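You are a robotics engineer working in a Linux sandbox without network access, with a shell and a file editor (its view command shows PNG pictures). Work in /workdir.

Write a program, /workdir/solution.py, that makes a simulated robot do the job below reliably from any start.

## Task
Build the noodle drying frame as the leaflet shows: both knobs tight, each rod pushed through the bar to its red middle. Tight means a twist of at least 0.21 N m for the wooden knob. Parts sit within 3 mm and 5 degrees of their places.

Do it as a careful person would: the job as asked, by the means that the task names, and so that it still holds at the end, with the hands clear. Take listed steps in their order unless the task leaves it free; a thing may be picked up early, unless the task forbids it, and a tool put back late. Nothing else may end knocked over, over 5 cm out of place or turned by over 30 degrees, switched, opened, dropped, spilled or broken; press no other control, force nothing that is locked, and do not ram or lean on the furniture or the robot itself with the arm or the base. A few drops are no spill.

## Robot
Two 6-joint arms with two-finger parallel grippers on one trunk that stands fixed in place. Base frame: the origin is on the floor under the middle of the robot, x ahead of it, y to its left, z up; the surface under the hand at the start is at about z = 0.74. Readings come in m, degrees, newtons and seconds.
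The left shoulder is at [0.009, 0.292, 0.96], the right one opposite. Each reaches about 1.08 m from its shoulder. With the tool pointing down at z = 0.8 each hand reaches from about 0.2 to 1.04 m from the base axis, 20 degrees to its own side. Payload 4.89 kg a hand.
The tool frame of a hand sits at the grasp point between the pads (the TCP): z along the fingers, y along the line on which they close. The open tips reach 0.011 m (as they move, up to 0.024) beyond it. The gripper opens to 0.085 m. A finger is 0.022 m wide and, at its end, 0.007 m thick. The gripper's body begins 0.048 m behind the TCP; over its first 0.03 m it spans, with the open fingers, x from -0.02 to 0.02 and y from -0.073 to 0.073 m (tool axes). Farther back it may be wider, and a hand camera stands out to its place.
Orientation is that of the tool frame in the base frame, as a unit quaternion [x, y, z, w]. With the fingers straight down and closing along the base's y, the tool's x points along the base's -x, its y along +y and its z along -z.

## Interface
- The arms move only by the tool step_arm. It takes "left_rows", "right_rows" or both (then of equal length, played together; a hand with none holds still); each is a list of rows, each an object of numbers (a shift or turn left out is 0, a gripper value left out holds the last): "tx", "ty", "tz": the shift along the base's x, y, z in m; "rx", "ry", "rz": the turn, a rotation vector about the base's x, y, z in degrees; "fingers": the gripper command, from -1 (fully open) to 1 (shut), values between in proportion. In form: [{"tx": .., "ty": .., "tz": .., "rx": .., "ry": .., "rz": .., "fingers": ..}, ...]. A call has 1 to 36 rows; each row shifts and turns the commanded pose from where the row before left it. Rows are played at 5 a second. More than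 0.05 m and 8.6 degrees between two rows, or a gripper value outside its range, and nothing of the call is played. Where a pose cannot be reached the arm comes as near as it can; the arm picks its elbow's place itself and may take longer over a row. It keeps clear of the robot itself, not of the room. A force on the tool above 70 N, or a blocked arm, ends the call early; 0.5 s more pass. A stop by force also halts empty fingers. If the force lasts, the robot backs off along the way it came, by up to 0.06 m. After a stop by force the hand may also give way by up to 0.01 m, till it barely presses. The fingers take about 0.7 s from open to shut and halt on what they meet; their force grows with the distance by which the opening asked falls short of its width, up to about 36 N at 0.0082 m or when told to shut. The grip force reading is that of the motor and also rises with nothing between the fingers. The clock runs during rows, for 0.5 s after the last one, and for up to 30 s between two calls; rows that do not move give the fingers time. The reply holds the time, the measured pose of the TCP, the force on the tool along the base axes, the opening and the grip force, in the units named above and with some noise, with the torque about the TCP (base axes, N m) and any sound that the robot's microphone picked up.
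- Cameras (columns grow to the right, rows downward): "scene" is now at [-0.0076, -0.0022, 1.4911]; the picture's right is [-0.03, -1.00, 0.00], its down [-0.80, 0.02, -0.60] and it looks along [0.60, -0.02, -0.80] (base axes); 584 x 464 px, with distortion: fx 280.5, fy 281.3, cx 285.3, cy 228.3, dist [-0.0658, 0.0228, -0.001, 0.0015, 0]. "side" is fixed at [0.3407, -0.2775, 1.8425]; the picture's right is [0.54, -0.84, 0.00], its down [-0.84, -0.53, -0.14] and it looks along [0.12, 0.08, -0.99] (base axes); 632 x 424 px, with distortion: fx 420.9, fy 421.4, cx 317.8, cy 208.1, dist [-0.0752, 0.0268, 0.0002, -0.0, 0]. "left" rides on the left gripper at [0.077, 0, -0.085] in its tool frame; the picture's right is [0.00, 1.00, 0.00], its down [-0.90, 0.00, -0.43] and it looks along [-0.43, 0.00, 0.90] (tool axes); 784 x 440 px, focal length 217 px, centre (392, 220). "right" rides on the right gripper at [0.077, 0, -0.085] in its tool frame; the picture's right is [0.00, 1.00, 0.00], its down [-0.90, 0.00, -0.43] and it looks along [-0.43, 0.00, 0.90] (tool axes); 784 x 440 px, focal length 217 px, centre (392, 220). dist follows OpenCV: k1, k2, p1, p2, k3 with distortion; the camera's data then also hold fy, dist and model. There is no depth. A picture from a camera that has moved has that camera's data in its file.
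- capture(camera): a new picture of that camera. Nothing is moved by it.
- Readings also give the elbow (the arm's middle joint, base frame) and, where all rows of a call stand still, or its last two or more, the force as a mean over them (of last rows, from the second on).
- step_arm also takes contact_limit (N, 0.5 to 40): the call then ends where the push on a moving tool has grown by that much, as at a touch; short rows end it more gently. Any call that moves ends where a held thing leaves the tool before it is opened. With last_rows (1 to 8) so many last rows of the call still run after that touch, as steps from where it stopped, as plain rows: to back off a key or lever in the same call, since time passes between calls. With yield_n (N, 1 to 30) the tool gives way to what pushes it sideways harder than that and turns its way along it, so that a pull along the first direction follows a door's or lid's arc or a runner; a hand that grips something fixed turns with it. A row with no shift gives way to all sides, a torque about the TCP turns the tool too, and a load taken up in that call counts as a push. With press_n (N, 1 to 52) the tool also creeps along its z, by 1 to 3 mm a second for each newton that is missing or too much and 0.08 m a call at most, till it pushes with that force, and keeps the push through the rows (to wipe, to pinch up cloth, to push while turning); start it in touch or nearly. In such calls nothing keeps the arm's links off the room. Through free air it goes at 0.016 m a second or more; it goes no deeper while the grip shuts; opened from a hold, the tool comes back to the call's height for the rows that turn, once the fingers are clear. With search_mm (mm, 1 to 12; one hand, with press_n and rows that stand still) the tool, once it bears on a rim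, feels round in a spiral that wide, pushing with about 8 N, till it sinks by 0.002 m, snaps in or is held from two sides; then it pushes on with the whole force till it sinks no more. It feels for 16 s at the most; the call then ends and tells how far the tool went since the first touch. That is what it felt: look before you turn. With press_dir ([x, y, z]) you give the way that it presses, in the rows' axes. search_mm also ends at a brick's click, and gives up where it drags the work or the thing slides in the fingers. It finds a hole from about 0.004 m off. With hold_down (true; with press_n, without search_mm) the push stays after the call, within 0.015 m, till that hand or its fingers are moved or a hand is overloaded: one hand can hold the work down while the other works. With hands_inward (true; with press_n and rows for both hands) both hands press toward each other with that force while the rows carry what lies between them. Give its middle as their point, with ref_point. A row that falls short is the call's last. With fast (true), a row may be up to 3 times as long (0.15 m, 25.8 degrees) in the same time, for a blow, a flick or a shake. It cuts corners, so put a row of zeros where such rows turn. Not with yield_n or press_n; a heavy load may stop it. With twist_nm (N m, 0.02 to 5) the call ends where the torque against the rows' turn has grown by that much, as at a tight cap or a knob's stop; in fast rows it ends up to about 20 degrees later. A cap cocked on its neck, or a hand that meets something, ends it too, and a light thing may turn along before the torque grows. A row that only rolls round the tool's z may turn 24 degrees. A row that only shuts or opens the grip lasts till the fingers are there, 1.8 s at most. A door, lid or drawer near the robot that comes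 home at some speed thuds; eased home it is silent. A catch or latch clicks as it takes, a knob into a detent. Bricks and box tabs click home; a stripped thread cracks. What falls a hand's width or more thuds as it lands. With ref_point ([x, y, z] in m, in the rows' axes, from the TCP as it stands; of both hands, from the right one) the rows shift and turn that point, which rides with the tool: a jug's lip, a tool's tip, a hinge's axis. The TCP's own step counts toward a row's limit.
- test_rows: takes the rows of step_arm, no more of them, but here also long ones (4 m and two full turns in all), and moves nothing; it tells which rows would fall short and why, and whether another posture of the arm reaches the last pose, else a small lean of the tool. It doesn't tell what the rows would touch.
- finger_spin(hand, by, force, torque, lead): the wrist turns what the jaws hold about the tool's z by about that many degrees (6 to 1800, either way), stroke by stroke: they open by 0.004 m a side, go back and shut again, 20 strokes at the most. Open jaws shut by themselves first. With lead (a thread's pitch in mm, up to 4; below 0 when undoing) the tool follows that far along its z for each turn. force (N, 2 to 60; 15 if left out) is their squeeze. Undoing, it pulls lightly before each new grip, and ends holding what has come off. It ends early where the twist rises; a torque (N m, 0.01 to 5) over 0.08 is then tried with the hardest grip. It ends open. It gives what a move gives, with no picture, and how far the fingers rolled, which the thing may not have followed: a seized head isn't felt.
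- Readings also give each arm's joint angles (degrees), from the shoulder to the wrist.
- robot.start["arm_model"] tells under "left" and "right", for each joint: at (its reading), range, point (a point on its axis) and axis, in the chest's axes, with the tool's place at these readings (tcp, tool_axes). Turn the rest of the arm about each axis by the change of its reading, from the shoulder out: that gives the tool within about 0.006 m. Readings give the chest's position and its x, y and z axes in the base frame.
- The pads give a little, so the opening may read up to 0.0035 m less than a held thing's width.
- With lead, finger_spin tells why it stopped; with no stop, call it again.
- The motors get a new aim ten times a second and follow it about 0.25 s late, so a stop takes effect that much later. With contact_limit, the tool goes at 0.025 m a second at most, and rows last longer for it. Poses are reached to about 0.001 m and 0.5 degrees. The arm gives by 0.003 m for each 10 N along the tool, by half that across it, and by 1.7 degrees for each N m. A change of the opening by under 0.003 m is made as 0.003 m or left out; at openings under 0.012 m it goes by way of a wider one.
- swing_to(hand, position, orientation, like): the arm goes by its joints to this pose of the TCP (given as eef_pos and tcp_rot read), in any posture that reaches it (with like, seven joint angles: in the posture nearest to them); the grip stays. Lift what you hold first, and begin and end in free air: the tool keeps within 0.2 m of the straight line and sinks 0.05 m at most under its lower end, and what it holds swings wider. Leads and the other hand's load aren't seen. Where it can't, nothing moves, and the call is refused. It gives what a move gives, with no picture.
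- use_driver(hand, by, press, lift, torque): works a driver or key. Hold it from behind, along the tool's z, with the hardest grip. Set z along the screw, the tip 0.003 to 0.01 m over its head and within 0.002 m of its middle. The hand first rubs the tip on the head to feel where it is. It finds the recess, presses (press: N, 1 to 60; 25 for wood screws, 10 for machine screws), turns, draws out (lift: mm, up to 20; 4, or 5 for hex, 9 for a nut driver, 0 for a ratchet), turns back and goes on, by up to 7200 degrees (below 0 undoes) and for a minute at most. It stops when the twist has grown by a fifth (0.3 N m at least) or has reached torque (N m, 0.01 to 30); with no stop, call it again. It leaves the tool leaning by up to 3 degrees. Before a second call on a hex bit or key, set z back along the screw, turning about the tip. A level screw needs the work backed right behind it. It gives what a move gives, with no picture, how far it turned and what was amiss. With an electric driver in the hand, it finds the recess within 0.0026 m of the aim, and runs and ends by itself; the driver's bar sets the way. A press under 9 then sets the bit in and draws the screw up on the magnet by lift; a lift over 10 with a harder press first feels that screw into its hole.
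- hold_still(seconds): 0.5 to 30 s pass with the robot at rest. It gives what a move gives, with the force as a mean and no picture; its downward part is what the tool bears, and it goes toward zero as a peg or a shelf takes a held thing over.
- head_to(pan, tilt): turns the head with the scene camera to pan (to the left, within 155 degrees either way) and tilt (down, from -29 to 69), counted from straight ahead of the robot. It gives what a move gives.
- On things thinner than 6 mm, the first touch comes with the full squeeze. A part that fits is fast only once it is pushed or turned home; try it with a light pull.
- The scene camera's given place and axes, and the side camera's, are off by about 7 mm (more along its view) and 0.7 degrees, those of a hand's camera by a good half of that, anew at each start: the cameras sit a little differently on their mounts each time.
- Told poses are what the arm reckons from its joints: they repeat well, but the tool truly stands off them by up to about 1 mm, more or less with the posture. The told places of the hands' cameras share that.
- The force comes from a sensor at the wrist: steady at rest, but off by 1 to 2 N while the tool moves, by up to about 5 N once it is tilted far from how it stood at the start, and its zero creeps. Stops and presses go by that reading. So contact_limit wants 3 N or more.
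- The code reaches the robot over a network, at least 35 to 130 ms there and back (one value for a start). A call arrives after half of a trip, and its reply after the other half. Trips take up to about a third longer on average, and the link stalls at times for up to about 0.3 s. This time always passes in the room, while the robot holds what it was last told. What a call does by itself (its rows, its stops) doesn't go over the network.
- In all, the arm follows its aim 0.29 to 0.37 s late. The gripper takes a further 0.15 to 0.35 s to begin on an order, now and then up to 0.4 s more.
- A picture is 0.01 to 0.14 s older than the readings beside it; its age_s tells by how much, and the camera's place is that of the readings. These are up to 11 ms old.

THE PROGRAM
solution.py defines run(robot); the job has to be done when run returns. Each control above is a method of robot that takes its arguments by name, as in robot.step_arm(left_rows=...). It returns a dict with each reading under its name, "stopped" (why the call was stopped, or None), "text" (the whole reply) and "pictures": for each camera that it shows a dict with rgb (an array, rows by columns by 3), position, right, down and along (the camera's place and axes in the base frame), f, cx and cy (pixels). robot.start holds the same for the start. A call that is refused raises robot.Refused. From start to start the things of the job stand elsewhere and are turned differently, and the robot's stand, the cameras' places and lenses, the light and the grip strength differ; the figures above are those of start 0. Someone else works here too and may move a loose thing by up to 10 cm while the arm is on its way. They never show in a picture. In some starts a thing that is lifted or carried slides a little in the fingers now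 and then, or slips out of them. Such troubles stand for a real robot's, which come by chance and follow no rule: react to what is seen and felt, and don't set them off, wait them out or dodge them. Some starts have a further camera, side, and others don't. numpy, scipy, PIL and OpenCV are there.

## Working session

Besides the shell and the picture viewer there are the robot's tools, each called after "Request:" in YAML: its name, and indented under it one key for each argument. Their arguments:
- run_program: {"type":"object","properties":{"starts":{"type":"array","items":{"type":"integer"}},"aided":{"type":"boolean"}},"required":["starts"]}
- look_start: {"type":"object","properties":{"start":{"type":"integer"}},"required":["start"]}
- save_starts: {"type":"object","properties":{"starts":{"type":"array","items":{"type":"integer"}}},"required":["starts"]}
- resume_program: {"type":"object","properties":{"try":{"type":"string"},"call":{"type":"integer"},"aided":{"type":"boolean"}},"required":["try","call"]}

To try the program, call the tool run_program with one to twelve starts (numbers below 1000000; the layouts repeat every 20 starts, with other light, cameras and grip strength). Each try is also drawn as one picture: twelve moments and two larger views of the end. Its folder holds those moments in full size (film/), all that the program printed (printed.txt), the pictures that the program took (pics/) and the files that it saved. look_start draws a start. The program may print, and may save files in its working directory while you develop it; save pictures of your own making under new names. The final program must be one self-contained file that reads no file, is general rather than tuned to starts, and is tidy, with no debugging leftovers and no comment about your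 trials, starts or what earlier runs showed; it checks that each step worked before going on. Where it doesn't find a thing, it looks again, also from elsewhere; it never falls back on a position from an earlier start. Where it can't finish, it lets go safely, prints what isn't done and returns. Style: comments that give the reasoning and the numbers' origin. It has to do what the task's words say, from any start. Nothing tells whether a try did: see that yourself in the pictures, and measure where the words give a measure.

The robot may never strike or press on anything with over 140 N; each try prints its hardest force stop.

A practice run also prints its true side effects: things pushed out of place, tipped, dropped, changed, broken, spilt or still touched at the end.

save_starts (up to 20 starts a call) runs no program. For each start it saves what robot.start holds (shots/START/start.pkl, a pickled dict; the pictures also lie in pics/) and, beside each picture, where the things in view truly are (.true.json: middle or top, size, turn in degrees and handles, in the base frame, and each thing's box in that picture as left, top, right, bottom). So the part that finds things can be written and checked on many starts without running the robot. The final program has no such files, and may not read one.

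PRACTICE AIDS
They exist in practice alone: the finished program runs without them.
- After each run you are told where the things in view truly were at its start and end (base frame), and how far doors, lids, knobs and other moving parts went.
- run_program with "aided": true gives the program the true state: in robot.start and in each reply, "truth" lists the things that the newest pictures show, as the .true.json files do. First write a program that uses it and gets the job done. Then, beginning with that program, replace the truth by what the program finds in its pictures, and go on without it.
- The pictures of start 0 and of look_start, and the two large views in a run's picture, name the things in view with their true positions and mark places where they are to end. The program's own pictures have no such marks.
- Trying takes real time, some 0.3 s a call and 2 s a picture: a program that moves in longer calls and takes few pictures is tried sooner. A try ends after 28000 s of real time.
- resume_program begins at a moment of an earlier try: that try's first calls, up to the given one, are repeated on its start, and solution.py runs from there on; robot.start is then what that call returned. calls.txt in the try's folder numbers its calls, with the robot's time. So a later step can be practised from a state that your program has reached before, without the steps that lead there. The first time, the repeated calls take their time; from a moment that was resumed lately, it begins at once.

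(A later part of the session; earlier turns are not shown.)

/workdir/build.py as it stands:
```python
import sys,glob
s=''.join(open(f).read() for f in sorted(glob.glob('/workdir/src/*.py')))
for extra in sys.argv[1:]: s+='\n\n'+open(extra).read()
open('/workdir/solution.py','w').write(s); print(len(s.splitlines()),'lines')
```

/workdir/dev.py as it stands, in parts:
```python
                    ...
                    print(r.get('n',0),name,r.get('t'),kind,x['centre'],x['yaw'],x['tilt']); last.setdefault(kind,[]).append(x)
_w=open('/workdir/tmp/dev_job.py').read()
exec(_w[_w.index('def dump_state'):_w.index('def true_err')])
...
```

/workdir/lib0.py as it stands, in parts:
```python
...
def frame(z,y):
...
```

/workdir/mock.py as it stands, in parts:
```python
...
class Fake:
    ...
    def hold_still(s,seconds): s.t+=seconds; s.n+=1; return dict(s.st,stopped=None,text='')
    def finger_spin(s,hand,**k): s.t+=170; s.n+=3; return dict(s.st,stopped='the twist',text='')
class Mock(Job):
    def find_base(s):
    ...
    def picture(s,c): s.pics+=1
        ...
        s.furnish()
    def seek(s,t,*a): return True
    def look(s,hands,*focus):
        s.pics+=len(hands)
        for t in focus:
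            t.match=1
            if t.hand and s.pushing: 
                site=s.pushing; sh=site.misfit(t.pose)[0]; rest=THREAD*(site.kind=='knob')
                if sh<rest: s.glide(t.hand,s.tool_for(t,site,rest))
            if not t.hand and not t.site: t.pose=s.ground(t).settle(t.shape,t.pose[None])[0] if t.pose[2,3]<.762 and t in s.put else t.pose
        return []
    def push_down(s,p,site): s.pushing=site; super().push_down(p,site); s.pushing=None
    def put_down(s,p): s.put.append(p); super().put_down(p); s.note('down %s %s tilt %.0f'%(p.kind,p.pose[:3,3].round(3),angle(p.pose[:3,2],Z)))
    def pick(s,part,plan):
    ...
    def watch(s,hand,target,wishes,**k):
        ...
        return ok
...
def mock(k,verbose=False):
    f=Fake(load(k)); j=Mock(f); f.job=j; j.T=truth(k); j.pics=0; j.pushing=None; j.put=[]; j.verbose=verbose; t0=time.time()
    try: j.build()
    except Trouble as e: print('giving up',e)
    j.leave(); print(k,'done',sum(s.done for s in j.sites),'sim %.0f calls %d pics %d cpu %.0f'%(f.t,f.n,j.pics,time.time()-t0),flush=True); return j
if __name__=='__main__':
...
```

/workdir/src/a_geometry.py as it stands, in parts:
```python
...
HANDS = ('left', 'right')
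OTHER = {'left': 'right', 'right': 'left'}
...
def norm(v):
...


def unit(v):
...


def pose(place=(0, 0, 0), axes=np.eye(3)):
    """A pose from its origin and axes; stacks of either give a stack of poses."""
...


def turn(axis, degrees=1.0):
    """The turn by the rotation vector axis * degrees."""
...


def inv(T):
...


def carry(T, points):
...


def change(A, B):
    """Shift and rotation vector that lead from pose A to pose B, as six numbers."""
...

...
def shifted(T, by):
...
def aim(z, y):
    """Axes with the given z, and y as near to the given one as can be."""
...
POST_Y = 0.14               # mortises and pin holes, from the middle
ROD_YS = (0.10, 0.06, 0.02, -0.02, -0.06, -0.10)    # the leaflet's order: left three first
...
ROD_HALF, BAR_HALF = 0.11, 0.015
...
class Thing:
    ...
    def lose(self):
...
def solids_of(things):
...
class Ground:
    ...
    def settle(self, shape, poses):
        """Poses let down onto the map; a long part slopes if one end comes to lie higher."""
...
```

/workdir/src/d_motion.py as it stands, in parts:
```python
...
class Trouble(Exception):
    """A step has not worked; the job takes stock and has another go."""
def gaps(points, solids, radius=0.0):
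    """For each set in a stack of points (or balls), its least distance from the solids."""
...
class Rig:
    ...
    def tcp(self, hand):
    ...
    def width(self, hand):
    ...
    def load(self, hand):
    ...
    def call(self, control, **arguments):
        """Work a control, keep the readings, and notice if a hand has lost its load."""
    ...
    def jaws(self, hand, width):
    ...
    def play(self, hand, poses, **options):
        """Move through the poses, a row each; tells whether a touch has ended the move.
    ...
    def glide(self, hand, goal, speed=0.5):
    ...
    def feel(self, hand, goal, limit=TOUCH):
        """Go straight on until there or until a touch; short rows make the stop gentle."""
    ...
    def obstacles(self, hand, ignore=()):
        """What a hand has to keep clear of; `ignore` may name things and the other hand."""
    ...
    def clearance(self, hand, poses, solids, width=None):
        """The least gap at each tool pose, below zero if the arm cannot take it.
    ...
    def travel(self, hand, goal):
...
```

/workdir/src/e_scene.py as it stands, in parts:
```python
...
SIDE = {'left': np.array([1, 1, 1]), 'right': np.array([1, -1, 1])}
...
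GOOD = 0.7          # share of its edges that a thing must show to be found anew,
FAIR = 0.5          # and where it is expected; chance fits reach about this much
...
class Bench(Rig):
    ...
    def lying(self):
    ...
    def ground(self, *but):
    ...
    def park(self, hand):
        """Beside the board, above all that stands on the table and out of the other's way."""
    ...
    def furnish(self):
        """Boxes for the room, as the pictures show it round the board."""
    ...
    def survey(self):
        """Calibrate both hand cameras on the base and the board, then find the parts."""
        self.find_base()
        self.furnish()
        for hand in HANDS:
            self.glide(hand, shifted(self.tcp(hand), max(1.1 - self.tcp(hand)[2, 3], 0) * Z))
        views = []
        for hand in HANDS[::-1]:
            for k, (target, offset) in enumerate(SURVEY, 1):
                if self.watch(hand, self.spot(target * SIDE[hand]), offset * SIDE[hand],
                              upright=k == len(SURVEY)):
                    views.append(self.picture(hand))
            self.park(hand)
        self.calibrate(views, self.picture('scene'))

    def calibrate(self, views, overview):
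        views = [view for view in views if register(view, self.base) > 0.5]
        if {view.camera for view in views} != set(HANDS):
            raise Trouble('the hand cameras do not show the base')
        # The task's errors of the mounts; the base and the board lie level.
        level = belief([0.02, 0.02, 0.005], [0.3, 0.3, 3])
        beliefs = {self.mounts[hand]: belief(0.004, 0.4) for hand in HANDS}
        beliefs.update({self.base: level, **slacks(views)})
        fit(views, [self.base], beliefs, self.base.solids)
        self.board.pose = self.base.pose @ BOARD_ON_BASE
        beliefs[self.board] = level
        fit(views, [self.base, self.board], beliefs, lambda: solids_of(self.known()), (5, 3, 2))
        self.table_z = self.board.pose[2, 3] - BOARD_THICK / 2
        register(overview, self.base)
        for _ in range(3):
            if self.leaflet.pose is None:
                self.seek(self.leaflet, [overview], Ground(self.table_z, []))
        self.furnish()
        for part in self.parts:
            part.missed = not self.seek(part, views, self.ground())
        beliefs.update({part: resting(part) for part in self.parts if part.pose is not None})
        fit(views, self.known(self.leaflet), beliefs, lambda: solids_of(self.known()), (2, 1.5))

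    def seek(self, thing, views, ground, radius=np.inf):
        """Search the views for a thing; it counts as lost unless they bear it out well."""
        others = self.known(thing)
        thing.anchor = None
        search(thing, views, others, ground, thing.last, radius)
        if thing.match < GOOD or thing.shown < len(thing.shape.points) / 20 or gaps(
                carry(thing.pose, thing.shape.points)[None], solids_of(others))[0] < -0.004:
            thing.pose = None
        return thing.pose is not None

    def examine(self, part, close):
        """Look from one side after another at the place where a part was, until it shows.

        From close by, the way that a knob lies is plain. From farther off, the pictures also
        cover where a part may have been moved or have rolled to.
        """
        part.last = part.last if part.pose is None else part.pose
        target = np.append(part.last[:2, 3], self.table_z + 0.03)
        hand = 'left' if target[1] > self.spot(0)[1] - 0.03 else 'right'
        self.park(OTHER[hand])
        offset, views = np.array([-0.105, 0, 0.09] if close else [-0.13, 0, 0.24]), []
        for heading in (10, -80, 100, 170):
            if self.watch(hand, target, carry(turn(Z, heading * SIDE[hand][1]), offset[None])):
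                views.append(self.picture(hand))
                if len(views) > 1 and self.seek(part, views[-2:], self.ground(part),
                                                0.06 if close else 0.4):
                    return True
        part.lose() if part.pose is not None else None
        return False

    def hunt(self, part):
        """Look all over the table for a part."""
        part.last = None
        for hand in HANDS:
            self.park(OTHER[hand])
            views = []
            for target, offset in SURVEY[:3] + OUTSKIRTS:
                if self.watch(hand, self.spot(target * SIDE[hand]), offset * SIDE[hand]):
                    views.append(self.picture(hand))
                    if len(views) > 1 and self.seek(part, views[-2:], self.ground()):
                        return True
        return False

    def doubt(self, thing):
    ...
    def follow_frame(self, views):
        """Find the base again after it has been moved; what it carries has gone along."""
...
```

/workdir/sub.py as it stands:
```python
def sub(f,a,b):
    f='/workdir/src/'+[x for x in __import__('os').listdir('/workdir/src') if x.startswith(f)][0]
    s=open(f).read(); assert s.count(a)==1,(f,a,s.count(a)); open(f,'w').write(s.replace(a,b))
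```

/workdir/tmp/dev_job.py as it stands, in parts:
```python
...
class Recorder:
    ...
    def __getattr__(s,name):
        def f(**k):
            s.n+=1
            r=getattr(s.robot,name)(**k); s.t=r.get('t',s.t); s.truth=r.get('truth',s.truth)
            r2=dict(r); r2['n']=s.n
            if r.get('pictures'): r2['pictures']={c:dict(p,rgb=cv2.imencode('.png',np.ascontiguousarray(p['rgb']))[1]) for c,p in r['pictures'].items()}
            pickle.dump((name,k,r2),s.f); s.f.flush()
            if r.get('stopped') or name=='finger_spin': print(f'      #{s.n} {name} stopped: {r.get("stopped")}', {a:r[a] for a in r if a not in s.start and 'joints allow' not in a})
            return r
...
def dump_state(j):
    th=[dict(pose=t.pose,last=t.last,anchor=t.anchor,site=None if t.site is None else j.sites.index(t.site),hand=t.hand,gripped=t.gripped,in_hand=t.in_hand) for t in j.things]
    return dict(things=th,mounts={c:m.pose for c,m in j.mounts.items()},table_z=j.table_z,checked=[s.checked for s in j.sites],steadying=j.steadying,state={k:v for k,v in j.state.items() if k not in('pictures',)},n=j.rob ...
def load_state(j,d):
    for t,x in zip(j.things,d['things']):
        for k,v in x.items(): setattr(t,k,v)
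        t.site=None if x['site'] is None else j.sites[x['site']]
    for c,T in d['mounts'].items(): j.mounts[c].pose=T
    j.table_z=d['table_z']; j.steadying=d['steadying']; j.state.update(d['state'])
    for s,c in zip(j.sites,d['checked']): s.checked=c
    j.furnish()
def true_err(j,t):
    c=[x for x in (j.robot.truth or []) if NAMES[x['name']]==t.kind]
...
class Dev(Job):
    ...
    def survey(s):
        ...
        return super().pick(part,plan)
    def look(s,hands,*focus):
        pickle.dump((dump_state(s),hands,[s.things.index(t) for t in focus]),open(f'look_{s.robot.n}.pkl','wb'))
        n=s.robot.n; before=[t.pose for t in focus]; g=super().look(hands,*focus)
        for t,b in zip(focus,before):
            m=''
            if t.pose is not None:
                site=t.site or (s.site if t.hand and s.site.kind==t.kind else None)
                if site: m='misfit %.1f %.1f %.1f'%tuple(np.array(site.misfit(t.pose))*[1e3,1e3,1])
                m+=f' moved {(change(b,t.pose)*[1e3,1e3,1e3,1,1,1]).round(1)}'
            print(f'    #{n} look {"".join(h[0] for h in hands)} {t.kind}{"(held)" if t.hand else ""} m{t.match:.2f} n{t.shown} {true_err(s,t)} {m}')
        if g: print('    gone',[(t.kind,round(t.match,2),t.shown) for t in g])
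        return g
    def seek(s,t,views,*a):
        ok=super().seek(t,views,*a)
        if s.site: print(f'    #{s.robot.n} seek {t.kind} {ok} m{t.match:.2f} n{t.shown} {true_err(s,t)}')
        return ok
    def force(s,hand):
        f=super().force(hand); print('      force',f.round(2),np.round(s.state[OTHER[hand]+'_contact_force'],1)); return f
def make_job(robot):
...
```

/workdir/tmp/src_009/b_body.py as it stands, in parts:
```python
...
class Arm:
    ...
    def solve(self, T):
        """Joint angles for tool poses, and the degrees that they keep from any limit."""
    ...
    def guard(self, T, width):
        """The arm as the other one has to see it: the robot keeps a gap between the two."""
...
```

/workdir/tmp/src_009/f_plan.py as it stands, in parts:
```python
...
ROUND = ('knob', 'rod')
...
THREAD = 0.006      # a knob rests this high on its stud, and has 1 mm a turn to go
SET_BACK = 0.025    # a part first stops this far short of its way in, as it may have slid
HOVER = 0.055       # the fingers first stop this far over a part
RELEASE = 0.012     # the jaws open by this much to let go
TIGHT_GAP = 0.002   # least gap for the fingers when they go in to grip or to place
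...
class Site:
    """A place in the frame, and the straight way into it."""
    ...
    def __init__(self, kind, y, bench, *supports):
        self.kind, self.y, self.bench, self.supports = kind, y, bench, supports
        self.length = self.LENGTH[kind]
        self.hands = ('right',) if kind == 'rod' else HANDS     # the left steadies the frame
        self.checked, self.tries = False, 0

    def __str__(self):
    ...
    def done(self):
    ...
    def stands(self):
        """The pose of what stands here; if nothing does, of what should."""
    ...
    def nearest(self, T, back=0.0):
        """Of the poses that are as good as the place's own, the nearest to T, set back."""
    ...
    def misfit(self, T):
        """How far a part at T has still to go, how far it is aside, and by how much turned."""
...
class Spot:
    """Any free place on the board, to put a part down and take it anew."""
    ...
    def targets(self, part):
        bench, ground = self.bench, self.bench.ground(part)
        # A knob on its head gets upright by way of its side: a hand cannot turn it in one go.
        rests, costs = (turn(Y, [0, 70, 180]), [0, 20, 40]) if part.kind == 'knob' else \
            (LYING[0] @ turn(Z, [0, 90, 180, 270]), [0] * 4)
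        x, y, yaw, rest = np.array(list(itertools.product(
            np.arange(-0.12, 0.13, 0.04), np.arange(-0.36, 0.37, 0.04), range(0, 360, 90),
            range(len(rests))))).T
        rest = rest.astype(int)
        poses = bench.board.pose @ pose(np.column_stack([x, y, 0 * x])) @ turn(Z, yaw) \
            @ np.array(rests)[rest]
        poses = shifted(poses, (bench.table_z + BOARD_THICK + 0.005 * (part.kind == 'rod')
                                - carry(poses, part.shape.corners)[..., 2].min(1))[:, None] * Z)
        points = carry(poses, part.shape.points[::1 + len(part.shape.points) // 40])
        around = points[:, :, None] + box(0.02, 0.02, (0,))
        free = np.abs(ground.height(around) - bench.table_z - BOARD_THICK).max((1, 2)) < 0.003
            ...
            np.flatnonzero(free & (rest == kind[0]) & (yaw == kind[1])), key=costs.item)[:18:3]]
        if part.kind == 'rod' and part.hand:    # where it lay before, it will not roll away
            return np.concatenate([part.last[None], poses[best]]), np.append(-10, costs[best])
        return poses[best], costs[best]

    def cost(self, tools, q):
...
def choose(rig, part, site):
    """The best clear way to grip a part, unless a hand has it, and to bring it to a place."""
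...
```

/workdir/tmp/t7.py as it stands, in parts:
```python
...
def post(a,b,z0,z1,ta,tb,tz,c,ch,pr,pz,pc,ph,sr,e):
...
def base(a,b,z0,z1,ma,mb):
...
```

```bash
cd /workdir && cat > tmp/e2.py <<'E'
from sub import sub
sub('e','''            part.missed = not self.seek(part, views, self.ground())
''','''            self.seek(part, views, self.ground())
''')
sub('e','''        if thing.match < GOOD or thing.shown < len(thing.shape.points) / 20 or gaps(
                carry(thing.pose, thing.shape.points)[None], solids_of(others))[0] < -0.004:
            thing.pose = None
        return thing.pose is not None
''','''        thing.missed = thing.match < GOOD or thing.shown < len(thing.shape.points) / 20 or gaps(
            carry(thing.pose, thing.shape.points)[None], solids_of(others))[0] < -0.004
        if thing.missed:
            thing.pose = None
        return not thing.missed
''')
sub('e','''        part.last = part.last if part.pose is None else part.pose
        target''','''        was = part.pose
        part.last = part.last if was is None else was
        target''')
sub('e','''                    return True
        part.lose() if part.pose is not None else None
        return False

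    def hunt(self, part):
        """Look all over the table for a part."""
        part.last = None
        for hand in HANDS:
''','''                    return True
                part.pose = was         # the hand still keeps clear of that place
        part.pose, part.missed = None, True
        return False

    def hunt(self, part):
        """Look for a part round the place where it was, then all over the table."""
        if (part.pose is not None or part.last is not None) and self.examine(part, close=False):
            return
        part.last = None
        for hand in HANDS:
''')
sub('e','''                    if len(views) > 1 and self.seek(part, views[-2:], self.ground()):
                        return True
        return False
''','''                    if len(views) > 1 and self.seek(part, views[-2:], self.ground()):
                        return
        part.missed = False             # until it is needed
''')
sub('e','''        views = []
        for hand in HANDS[::-1]:
''','''        views = []
        for hand in HANDS[::-1]:
''')
sub('e','''        self.find_base()
        self.furnish()
''','''        for thing in self.things:
            thing.pose = None
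        self.find_base()
        self.furnish()
''')
sub('f','''        self.checked, self.tries = False, 0
''','''        self.entry = None           # the tool's pose at the beginning of the way in
        self.checked, self.tight, self.tries = False, False, 0
''')
sub('f','''        if part.kind == 'rod' and part.hand:    # where it lay before, it will not roll away
            return np.concatenate([part.last[None], poses[best]]), np.append(-10, costs[best])
        return poses[best], costs[best]
''','''        if not part.hand:
            return poses[best], costs[best]
        # Where it lay before is the last resort, but there a rod does not roll away.
        return (np.concatenate([part.last[None], poses[best]]),
                np.append(-10 if part.kind == 'rod' else 60, costs[best]))
''')
E
PYTHONPATH=/workdir python3 tmp/e2.py && cat > src/g_job.py <<'E'

# ---------------------------------------------------------------------------------- the job

TORQUE = 0.3        # N m; the task's 0.21, with room for the sensor's error of about 0.05
PLACED = 0.002, 3   # what counts as in place: inside the task's 3 mm and 5 degrees
TRIES = 10          # for each place
TROUBLES = 25       # in all
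KNOCKS = 3          # unforeseen contacts, after which it is safer to stop


class Job(Bench):
    """The leaflet's steps, each checked before the next."""

    def __init__(self, robot):
        super().__init__(robot)
        posts = [Site('post', y, self) for y in (-POST_Y, POST_Y)]
        self.bar = Site('bar', 0, self, *posts)
        self.sites = (posts + [self.bar]
                      + [Site('knob', post.y, self, post, self.bar) for post in posts]
                      + [Site('rod', y, self, self.bar) for y in ROD_YS])
        self.surveyed = self.steadying = False

    def held(self):
        return self.load('left') or self.load('right')

    def undone(self):
        return [site for site in self.sites if not site.done]

    def build(self):
        """Work through the places; after any trouble, take stock and go on from there."""
        for _ in range(TROUBLES):
            try:
                if self.surveyed:
                    self.take_stock()
                else:
                    self.survey()
                    self.surveyed = True
                while self.undone():
                    site = self.undone()[0]
                    site.tries += 1
                    if site.tries > TRIES:
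                        return
                    self.work_on(site)
                    if not self.undone():
                        self.take_stock()
                return
            except Trouble as trouble:
                print(trouble)
                if self.knocks >= KNOCKS:
                    return

    def work_on(self, site):
        part = self.held()
        # A grip that has failed before gets one more go, then the part is taken anew.
        if part and (part.kind != site.kind or site.tries % 2):
            self.put_down(part)
        if not (site.kind == 'knob' and site.part):
            part = self.held() or self.fetch(site)
            if not part:
                return
            hand = part.hand
            if site.kind == 'rod':
                self.push_rod(part, site)
            else:
                self.push_down(part, site)
            if site.kind == 'knob':
                self.start_thread(part)
            self.let_go(part)
        if site.kind == 'knob':
            self.tighten(site)
        else:
            self.back_off(hand)
            self.verify(HANDS, site)
            if not self.steadying:
                self.park(OTHER[hand])

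    # -------------------------------------------------------------------------------- checking

    def judge(self, site):
        """Go by the last pictures: is a part in its place, only near it, or not there at all?"""
        part = site.part
        if any(other.part and site in other.supports for other in self.sites):
            return              # it carries something, which is judged instead
        if part.match < FAIR:
            part.lose()
            return
        short, aside, turned = site.misfit(part.pose)
        site.checked = (abs(short) < PLACED[0] and aside < 2 * PLACED[0] and turned < PLACED[1]
                        and (site.tight or site.kind != 'knob'))

    def verify(self, hands, site):
        self.look(hands, site.part)
        if site.part.match > FAIR:
            self.judge(site)
        if not site.done:
            raise Trouble(f'the {site} does not show in its place')

    def take_stock(self):
        """Get both hands off the frame, and look at all of it from both sides."""
        if self.held():
            self.withdraw(self.held())
        self.stop_steadying()
        free = [hand for hand in HANDS if not self.load(hand)]
        for hand in free:
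            self.watch(hand, self.spot(0.15 * Z), [-0.14, 0.14, 0.25] * SIDE[hand])
        views = [self.picture(hand) for hand in HANDS]
        fitted = [site for site in self.sites if site.part]
        self.compare(views, [])
        if self.base.match < FAIR:
            self.follow_frame(views)
        for thing in self.compare(views, [site.part for site in fitted]):
            thing.missed = thing in self.lying()
        for site in fitted[::-1]:
            self.judge(site)
        for hand in free:
            self.park(hand)

    # ------------------------------------------------------------------------------ picking up

    def fetch(self, site):
        """Pick up a part for a place. If it has to be turned on the board first, do only that."""
        parts = self.candidates(site)
        for part in parts:
            if part.kind == 'knob' and not self.examine(part, close=True):
                raise Trouble('the knob is not where it was')
            plan = choose(self, part, site)
            if plan and site.kind == 'rod' and not self.steadying:
                self.steady()
                plan = choose(self, part, site)
            if plan:
                return self.pick(part, plan)
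        self.stop_steadying()
        for part in parts:
            plan = choose(self, part, Spot(self))
            if plan:
                return self.put_down(self.pick(part, plan))
        raise Trouble(f'no {site.kind} can be gripped')

    def candidates(self, site):
        """The parts that could go to a place, the nearest first.

        Any part that has been missed is looked for first, as a hand might run into it.
        """
        if site.part:
            return [site.part]
        parts = [part for part in self.lying() if part.kind == site.kind]
        parts[0].missed |= all(part.pose is None for part in parts)
        for part in self.lying():
            if part.missed:
                self.stop_steadying()
                self.hunt(part)
        parts = [part for part in parts if part.pose is not None]
        if not parts:
            raise Trouble(f'no {site.kind} is to be seen')
        return sorted(parts, key=lambda part: norm(part.pose[:3, 3] - site.pose()[:3, 3]))

    def pick(self, part, plan):
        hand, was = plan.hand, part.pose
        if not self.steadying:
            self.park(OTHER[hand])
        self.travel(hand, shifted(was @ plan.hold, HOVER * Z))
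        # It may have been moved meanwhile, and from here it shows best.
        if self.width(hand) < 0.06:
            self.jaws(hand, 0.06)
        self.look([hand], part)
        if part.match < (FAIR + GOOD) / 2:
            part.missed = not part.site
            raise Trouble(f'the {part.kind} is not where it was')
        if part.kind in ROUND:
            part.pose = pose(part.pose[:3, 3], aim(part.pose[:3, 2], was[:3, 1]))
        tool = part.pose @ plan.hold
        if self.clearance(hand, tool[None], self.obstacles(hand, [part]), plan.opening)[0] < 0.0005:
            raise Trouble(f'no room for the fingers at the {part.kind}')
        self.jaws(hand, plan.opening)
        self.glide(hand, shifted(tool, 0.035 * Z))
        touched = self.feel(hand, tool)
        if norm(self.tcp(hand)[:3, 3] - tool[:3, 3]) < 0.004:
            if touched:
                self.glide(hand, shifted(self.tcp(hand), 0.002 * Z))
            self.jaws(hand, 0)
        # The pads give by about half a millimetre.
        if abs(self.width(hand) - plan.width + 0.0005) > 0.0025:
            self.jaws(hand, plan.opening)
            self.glide(hand, shifted(tool, HOVER * Z))
            part.missed = not part.site
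            raise Trouble(f'the fingers have missed the {part.kind}')
        part.hand, part.missed = hand, False
        part.gripped, part.in_hand = inv(plan.hold), inv(self.tcp(hand)) @ part.pose
        if part.site:
            site = part.site
            site.entry = shifted(tool, (site.misfit(part.pose)[0] - site.length) * site.way())
        else:
            part.last = part.pose
            self.glide(hand, shifted(self.tcp(hand), HOVER * Z))
            self.look([hand], part)
        return part

    # ------------------------------------------------------------------------------ letting go

    def let_go(self, part):
        hand, part.hand, part.anchor = part.hand, None, None
        self.jaws(hand, self.width(hand) + RELEASE)

    def back_off(self, hand):
        self.glide(hand, self.tcp(hand) @ pose(-0.05 * Z), speed=0.4)

    def put_down(self, part):
        hand, spot = part.hand, Spot(self)
        plan = choose(self, part, spot)
        if not plan:
            raise Trouble(f'nowhere to put the {part.kind} down')
        self.travel(hand, shifted(plan.target @ plan.hold, (spot.length + SET_BACK) * Z))
        self.look([hand], part)
        tool = plan.target @ inv(part.in_hand)
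        self.feel(hand, shifted(tool, spot.length * Z))
        self.feel(hand, shifted(tool, -0.01 * Z), limit=3)
        self.let_go(part)
        self.back_off(hand)
        self.look([hand], part)

    # --------------------------------------------------------------------------------- fitting

    def tool_for(self, part, site, back):
        """The tool pose that puts a held part on its way in, `back` short of its place."""
        return site.nearest(part.pose, back) @ inv(part.in_hand)

    def withdraw(self, part):
        """Draw a held part out of the frame the way it went in; if it sticks, leave it there."""
        hand = part.hand
        if part.site and self.feel(hand, part.site.entry, limit=12):
            self.let_go(part)
            self.back_off(hand)
            raise Trouble(f'the {part.kind} sticks')
        part.site = None

    def present(self, part, site):
        """Hold a part at the beginning of its way in, with the other camera looking on."""
        hand = part.hand
        self.withdraw(part)
        plan = choose(self, part, site)
        if not plan:
            raise Trouble(f'the {part.kind} cannot be fitted as it is held')
        tool = plan.target @ plan.hold
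        self.travel(hand, shifted(tool, -(site.length + SET_BACK) * site.way()))
        if site.kind != 'rod':
            # The pads fix the part across the jaws; what is unsure shows best along that line.
            mouth = site.pose()[:3, 3] - {'post': 0.09, 'bar': 0, 'knob': 0.008}[site.kind] * Z
            across, distance = tool[:3, 1], 0.24 if site.kind == 'bar' else 0.15
            wishes = [distance * unit(side * across + 0.35 * Z + skew * np.cross(across, Z))
                      for side in (1, -1) for skew in (0.5, -0.5)]
            later = [solid for T in (tool, tool @ pose(-0.05 * Z))
                     for solid in self.arms[hand].guard(T, plan.width + RELEASE)]
            self.watch(OTHER[hand], mouth, wishes, also=later)
        self.line_up(part, site)

    def line_up(self, part, site):
        for k in range(6):
            self.look(HANDS, part)
            if part.match < FAIR:
                raise Trouble(f'the {part.kind} does not show clearly in the fingers')
            short, aside, _ = site.misfit(part.pose)
            # The arm itself lands within about half a millimetre.
            if aside < 0.0007 + 0.0002 * k and abs(short - site.length) < 0.003:
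                part.site, site.entry = site, self.tcp(part.hand)
                site.checked = site.tight = False
                return
            self.feel(part.hand, self.tool_for(part, site, site.length))
        raise Trouble(f'the {part.kind} does not line up')

    def push_down(self, part, site):
        """Lower a part until it bears, and see that it has gone all the way."""
        rest = THREAD if site.kind == 'knob' else 0
        self.present(part, site)
        for _ in range(3):
            self.feel(part.hand, self.tool_for(part, site, rest - 0.005), limit=6)
            self.look(HANDS, part)
            short, aside, _ = site.misfit(part.pose)
            # Caught on a rim, a post or the bar is at least 15 mm short, and a knob is aside.
            if part.match > FAIR and short < rest + 0.003 and aside < (0.002 if rest else 0.004):
                return
            self.withdraw(part)
            self.line_up(part, site)
        raise Trouble(f'the {part.kind} does not go home')

    # ----------------------------------------------------------------------------------- knobs

    def start_thread(self, knob):
        """Give a knob its first turn in one grip, about its own axis and under a light push."""
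        hand = knob.hand
        self.park(OTHER[hand])
        start, axis = self.tcp(hand), pose(knob.pose[:3, 3])
        turns = np.arange(7.5, 160 - self.arms[hand].solve(start)[0][5], 7.5)
        # 1.2 mm of the arm's give is about 4 N.
        poses = shifted(axis @ turn(-Z, turns) @ inv(axis) @ start,
                        -(0.0012 + 0.001 * turns[:, None] / 360) * Z)
        clear = self.clearance(hand, poses, self.obstacles(hand), self.width(hand)) > 0
        self.play(hand, poses[np.cumprod(clear) > 0], twist_nm=TORQUE)

    def tighten(self, site):
        knob = site.part
        hand = min(HANDS, key=lambda h: norm(self.tcp(h)[:3, 3] - knob.pose[:3, 3]))
        self.park(OTHER[hand])
        seat, height = site.pose()[:3, 3], max(site.misfit(knob.pose)[0], 0)

        def over_stud(height):
            # The fingertips reach just under the knob's head.
            return pose(seat + (0.014 + height) * Z, aim(-Z, self.tcp(hand)[:3, 1]))

        if norm(self.tcp(hand)[:3, 3] - over_stud(height)[:3, 3]) > 0.02:
            self.travel(hand, over_stud(height + HOVER))
            self.jaws(hand, 0.05)
        # Six turns draw it home; the rest is for strokes that slip.
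        for _ in range(5):
            self.feel(hand, over_stud(height))
            reply = self.call('finger_spin', hand=hand, by=720, force=20, torque=TORQUE, lead=1.0)
            height = max(height - reply.get('fingers rolled', 0) / 360 * 0.001, 0)
            if reply['stopped']:
                break
        site.tight = 'the torque asked for' in (reply['stopped'] or '')
        knob.pose = site.nearest(knob.pose, height)
        self.jaws(hand, 0.06)
        self.glide(hand, shifted(self.tcp(hand), 0.035 * Z))
        if not site.tight:
            raise Trouble(f'the {site} is not tight yet')
        self.verify([hand], site)

    # ------------------------------------------------------------------------------------ rods

    def steady(self):
        """Hold the bar's end with the left hand, whose camera then looks across the rods' holes.

        The posts only stand in their mortises, so a rod that rubs would tip the frame.
        """
        def grip(lean):
            bar = self.bar.stands()
            z = -np.cos(np.radians(lean)) * Z + np.sin(np.radians(lean)) * bar[:3, 2]
            return pose(carry(bar, np.array([-0.158 * Z]))[0] - 0.014 * z, aim(z, -bar[:3, 0]))

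        for lean in (55, 65, 45):
            way_in = grip(lean) @ pose([0 * Z, -0.02 * Z, -0.045 * Z])
            if self.clearance('left', way_in, self.obstacles('left', ['right']),
                              0.05).min() > TIGHT_GAP:
                break
        else:
            raise Trouble('the frame cannot be steadied')
        if not self.load('right'):
            self.park('right')
        self.jaws('left', 0.05)
        self.travel('left', way_in[-1])
        self.look(['left'])
        self.steadying = True
        if self.feel('left', grip(lean)):
            raise Trouble('the fingers have met the frame')
        self.jaws('left', 0.022)
        if abs(self.width('left') - 2 * BAR_HALF) > 0.003:
            raise Trouble('the fingers have missed the bar')

    def stop_steadying(self):
        if self.steadying:
            self.jaws('left', 0.05)
            self.steadying = False
            self.back_off('left')

    def thread_rod(self, rod, site):
        """Push a rod through in stages, giving way to whatever presses it sideways."""
        hand, way = rod.hand, site.way()
        free = self.force(hand)
        goal = self.tool_for(rod, site, 0)
        for _ in range(14):
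            short = (goal[:3, 3] - self.tcp(hand)[:3, 3]) @ way
            if short < 0.0008:
                return
            step = min(short, 0.02 if short > site.length - 0.035 else 0.045)
            if self.feel(hand, shifted(goal, (step - short) * way), limit=4):
                self.glide(hand, shifted(self.tcp(hand), -0.002 * way))
            push = self.force(hand)[:3] - free[:3]
            push -= (push @ way) * way
            if norm(push) > 0.8:
                goal = shifted(goal, push / 5000)       # the arm gives by about 1 mm for 5 N
        raise Trouble('the rod sticks')

    def push_rod(self, rod, site):
        if not self.steadying:
            self.steady()
        if not rod.site:
            self.present(rod, site)
        self.thread_rod(rod, site)
        for _ in range(4):
            self.look(HANDS, rod)
            short = site.misfit(rod.pose)[0]
            if rod.match > FAIR and abs(short) < 0.001:
                return
            self.feel(rod.hand, shifted(self.tcp(rod.hand), short * site.way()))
        raise Trouble('the rod does not come to its middle')

    # --------------------------------------------------------------------------------- the end

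    def leave(self):
        """Put down what is held and take both hands away, as far as that can be done."""
        steps = [lambda: self.held() and self.withdraw(self.held()),
                 lambda: self.held() and self.put_down(self.held()),
                 self.stop_steadying, lambda: self.park('right'), lambda: self.park('left')]
        for step in steps if self.surveyed else ():
            try:
                step()
            except Trouble as trouble:
                print(f'on leaving: {trouble}')


def run(robot):
    job = Job(robot)
    job.build()
    job.leave()
    undone = ', '.join(map(str, job.undone()))
    print(f'not done: {undone}' if undone else 'the frame is built')
E
python3 - <<'E'
import re
s=open('/workdir/tmp/dev_job.py').read()
s=s.replace("gripped=t.gripped,in_hand=t.in_hand)","gripped=t.gripped,in_hand=t.in_hand,missed=t.missed)")
s=s.replace("checked=[s.checked for s in j.sites],","checked=[s.checked for s in j.sites],more=[(s.tight,s.entry) for s in j.sites],")
s=s.replace("    for s,c in zip(j.sites,d['checked']): s.checked=c\n","    for s,c in zip(j.sites,d['checked']): s.checked=c\n    for s,c in zip(j.sites,d.get('more',[])): s.tight,s.entry=c\n")
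a=s.index("    def look(s,hands,*focus):"); b=s.index("    def seek(s")
s=s[:a]+'''    def look(s,hands,*focus):
        pickle.dump((dump_state(s),hands,[s.things.index(t) for t in focus]),open(f'look_{s.robot.n}.pkl','wb')); return super().look(hands,*focus)
    def take_stock(s):
        pickle.dump(dump_state(s),open(f'cp_{s.robot.n}.pkl','wb')); print(f'#{s.robot.n} t={s.robot.t:.0f} --- take stock',flush=True); return super().take_stock()
    def compare(s,views,focus):
        n=s.robot.n-len(views); before=[t.pose for t in focus]; g=super().compare(views,focus)
        for t,b in zip(focus,before):
            m=''
            site=t.site or (s.site if t.hand and s.site and s.site.kind==t.kind else None)
            if site: m='misfit %.1f %.1f %.1f'%tuple(np.array(site.misfit(t.pose))*[1e3,1e3,1])
            d=change(b,t.pose); m+=f' moved {norm(d[:3])*1e3:.1f} {norm(d[3:]):.1f}'
            print(f'    #{n} look {"".join(v.camera[0] for v in views)} {t.kind}{"(held)" if t.hand else ""} m{t.match:.2f} n{t.shown} {true_err(s,t)} {m}')
        if not focus: print(f'    #{n} base m{s.base.match:.2f} n{s.base.shown} {true_err(s,s.base)}')
        if g: print('    gone',[(t.kind,round(t.match,2),t.shown) for t in g])
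        return g
'''+s[b:]
s=s.replace("            if r.get('stopped') or name=='finger_spin': print(f'      #{s.n} {name} stopped: {r.get(\"stopped\")}', {a:r[a] for a in r if a not in s.start and 'joints allow' not in a})",
"""            extra={a:r[a] for a in r if a not in s.start and 'joints allow' not in a and a not in('stops so far','taken','pictures','truth','text','stopped') and 'mean force' not in a}
            if r.get('stopped') or extra: print(f'      #{s.n} {name} stopped: {r.get("stopped")}', extra or '')""")
s=s.replace("        f=super().force(hand); print('      force',f.round(2),np.round(s.state[OTHER[hand]+'_contact_force'],1)); return f","        f=super().force(hand); s.forces=getattr(s,'forces',[])+[f[:3]]; return f\n    def thread_rod(s,rod,site):\n        s.forces=[]\n        try: return super().thread_rod(rod,site)\n        finally: print('      forces',np.round(norm(np.array(s.forces)-s.forces[0]),1) if s.forces else '')")
open('/workdir/tmp/dev_job.py','w').write(s)
m=open('/workdir/mock.py').read()
a=m.index("    def look(s,hands,*focus):"); b=m.index("    def push_down")
m=m[:a]+'''    def compare(s,views,focus):
        s.base.match=1
        for t in focus:
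            t.match=1
            if t.hand and s.pushing: 
                site=s.pushing; sh=site.misfit(t.pose)[0]; rest=THREAD*(site.kind=='knob')
                if sh<rest: s.glide(t.hand,s.tool_for(t,site,rest))
            if not t.hand and not t.site: t.pose=s.ground(t).settle(t.shape,t.pose[None])[0] if t.pose[2,3]<.762 and t in s.put else t.pose
        return []
'''+m[b:]
m=m.replace("s.t+=170; s.n+=3; return dict(s.st,stopped='the twist',text='')","s.t+=170; s.n+=3; return {**s.st,'stopped':'the torque asked for','text':'','fingers rolled':2000}")
m=m.replace("    try: j.build()\n    except Trouble as e: print('giving up',e)\n","    j.build()\n")
open('/workdir/mock.py','w').write(m)
E
cd /workdir && (python3 mock.py 0 1 2 3 4 5 6 7 8 9 > tmp/m1.txt 2>&1 & python3 mock.py 10 11 12 13 14 15 16 17 18 19 > tmp/m2.txt 2>&1; wait); cat tmp/m1.txt tmp/m2.txt | cut -c1-200
```

```text
0 done 11 sim 926 calls 250 pics 124 cpu 17
1 done 11 sim 925 calls 249 pics 124 cpu 18
   watch left False [-0.18  0.48  0.42] off 0.60
2 done 11 sim 937 calls 250 pics 124 cpu 21
3 done 11 sim 920 calls 247 pics 124 cpu 15
4 done 11 sim 921 calls 250 pics 124 cpu 19
5 done 11 sim 1032 calls 291 pics 142 cpu 21
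   watch right False [-0.03 -0.33  0.39] off 0.40
6 done 11 sim 914 calls 245 pics 124 cpu 18
7 done 11 sim 999 calls 277 pics 136 cpu 16
8 done 11 sim 1045 calls 293 pics 144 cpu 17
9 done 11 sim 930 calls 249 pics 124 cpu 16
10 done 11 sim 924 calls 249 pics 124 cpu 16
11 done 11 sim 1002 calls 277 pics 136 cpu 20
12 done 11 sim 941 calls 250 pics 124 cpu 19
13 done 11 sim 931 calls 250 pics 124 cpu 17
   watch right True [ 0.16 -0.17  0.06] off 0.10
14 done 11 sim 921 calls 247 pics 124 cpu 15
15 done 11 sim 925 calls 249 pics 124 cpu 14
16 done 11 sim 928 calls 248 pics 124 cpu 16
   watch right True [ 0.05 -0.24  0.04] off 0.11
17 done 11 sim 961 calls 263 pics 132 cpu 17
18 done 11 sim 919 calls 249 pics 124 cpu 15
   watch right True [ 0.14 -0.18  0.07] off 0.11
19 done 11 sim 931 calls 249 pics 124 cpu 16
```

```bash
cd /workdir && python3 mock.py 2 5 2>&1 | cut -c1-200 | grep -v "rod right"
```

```text
   post right w32+24 hold [-16.   0. -21.] pick z[-0.5   0.   -0.87] x[-0.9  0.   0.5] place z[ 0.87  0.   -0.5 ] x[-0.5  0.  -0.9] q[ 21.  39. 146. 243. 108.  11.]
   watch left True [0.09 0.19 0.04] off 0.06
   post left w32+24 hold [-16.   0.   9.] pick z[-0.5   0.   -0.87] x[-0.9  0.   0.5] place z[ 0.87  0.   -0.5 ] x[-0.5  0.  -0.9] q[ 37.  33. 135. 222. 121.  20.]
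   watch right True [-0.06 -0.21  0.05] off 0.08
   bar right w30+24 hold [ 0. 16.  0.] pick z[-0. -0. -1.] x[ 0.2 -1.   0. ] place z[-0.  0. -1.] x[-0. -1. -0.] q[ 26.  13.  97. 110.  90. -64.]
   watch left True [-0.2   0.12  0.07] off 0.02
   knob left w31+24 hold [ 5. -3. 20.] pick z[-0.3   0.17 -0.94] x[-0.8  0.5  0.3] place z[ 0.34 -0.   -0.94] x[ 0.9 -0.   0.3] q[  49.   30.   73.  117.  105. -133.]
   watch right True [ 0.06 -0.2   0.04] off 0.08
   knob left w31+24 hold [ 0.  0. 21.] pick z[-0. -0. -1.] x[ 0.3  1.  -0. ] place z[-0. -0. -1.] x[ 1.   0.3 -0. ] q[  23.    8.   97.  105.   90. -142.]
   watch right True [-0.06 -0.2   0.06] off 0.07
2 done 11 sim 938 calls 250 pics 124 cpu 17
   post left w32+24 hold [-17.   0.  14.] pick z[-0.64  0.   -0.77] x[-0.8  0.   0.6] place z[ 0.77  0.   -0.64] x[-0.6  0.  -0.8] q[ 52.  29. 121. 186. 127.  39.]
   watch right True [ 0.07 -0.16  0.05] off 0.03
   post left w32+24 hold [-17.   0.  14.] pick z[-0.64  0.   -0.77] x[-0.8  0.   0.6] place z[ 0.77  0.   -0.64] x[-0.6  0.  -0.8] q[ 12.  16. 157. 223. 100.   8.]
   watch right True [-0.06 -0.19  0.03] off 0.06
   bar right w30+24 hold [ 0. 16. -0.] pick z[ 0.  0. -1.] x[ 0. -1. -0.] place z[ 0.  0. -1.] x[-0. -1. -0.] q[ 41.  23.  84. 106.  90. -49.]
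   watch left True [0.2  0.11 0.07] off 0.01
   knob left w31+13 hold [ 0.  0. 21.] pick z[-0. -0. -1.] x[ 0.5  0.9 -0. ] place z[-0.  0. -1.] x[ 1. -0. -0.] q[  37.   15.   89.  104.   90. -143.]
   watch right True [-0.11 -0.16  0.02] off 0.07
   knob left w31+24 hold [  0.   0. -11.] pick z[-0. -0. -1.] x[ 0.  1. -0.] place z[ 0.  0. -1.] x[-0.  1. -0.] q[ -14.   29.  114.  142.   90. -104.]
   down knob [0.62  0.42  0.769] tilt 180
   knob left w31+24 hold [-16.   0.  -9.] pick z[-0.87  0.   -0.5 ] x[-0.5  0.   0.9] place z[-0.   -0.77 -0.64] x[ 0.   0.6 -0.8] q[ -33.   37.  105.  109.   50. -135.]
   down knob [0.62  0.42  0.769] tilt 70
   knob left w31+24 hold [-14.   0.  13.] pick z[ 0.    0.17 -0.98] x[-0.   1.   0.2] place z[-0.   -0.87 -0.5 ] x[ 0.   0.5 -0.9] q[ -35.   41.  102.   98.   45. -144.]
   down knob [0.62  0.42  0.769] tilt 0
   knob left w31+24 hold [ 0.  0. 21.] pick z[-0. -0. -1.] x[ 0.5  0.9 -0. ] place z[-0. -0. -1.] x[ 0.9  0.5 -0. ] q[   6.   -9.  114.  105.   90. -143.]
   watch right True [ 0.18 -0.1   0.03] off 0.07
5 done 11 sim 1031 calls 290 pics 142 cpu 17
```

```bash
cd /workdir && python3 build.py tmp/dev_job.py && cp -r src tmp/src_010 && df -h /workdir | tail -1 && free -m && (nohup sh -c 'while true; do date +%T; free -m | sed -n 2p; ps -eo rss,pcpu,etimes,cmd --sort=-rss | head -8 | cut -c1-100; sleep 120; done' > tmp/mon.txt 2>&1 &)
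```

```text
2018 lines
/dev/vda        252G  2.2G   79G   3% /
               total        used        free      shared  buff/cache   available
Mem:            3984         334        3516          13         354        3650
Swap:              0           0           0
```

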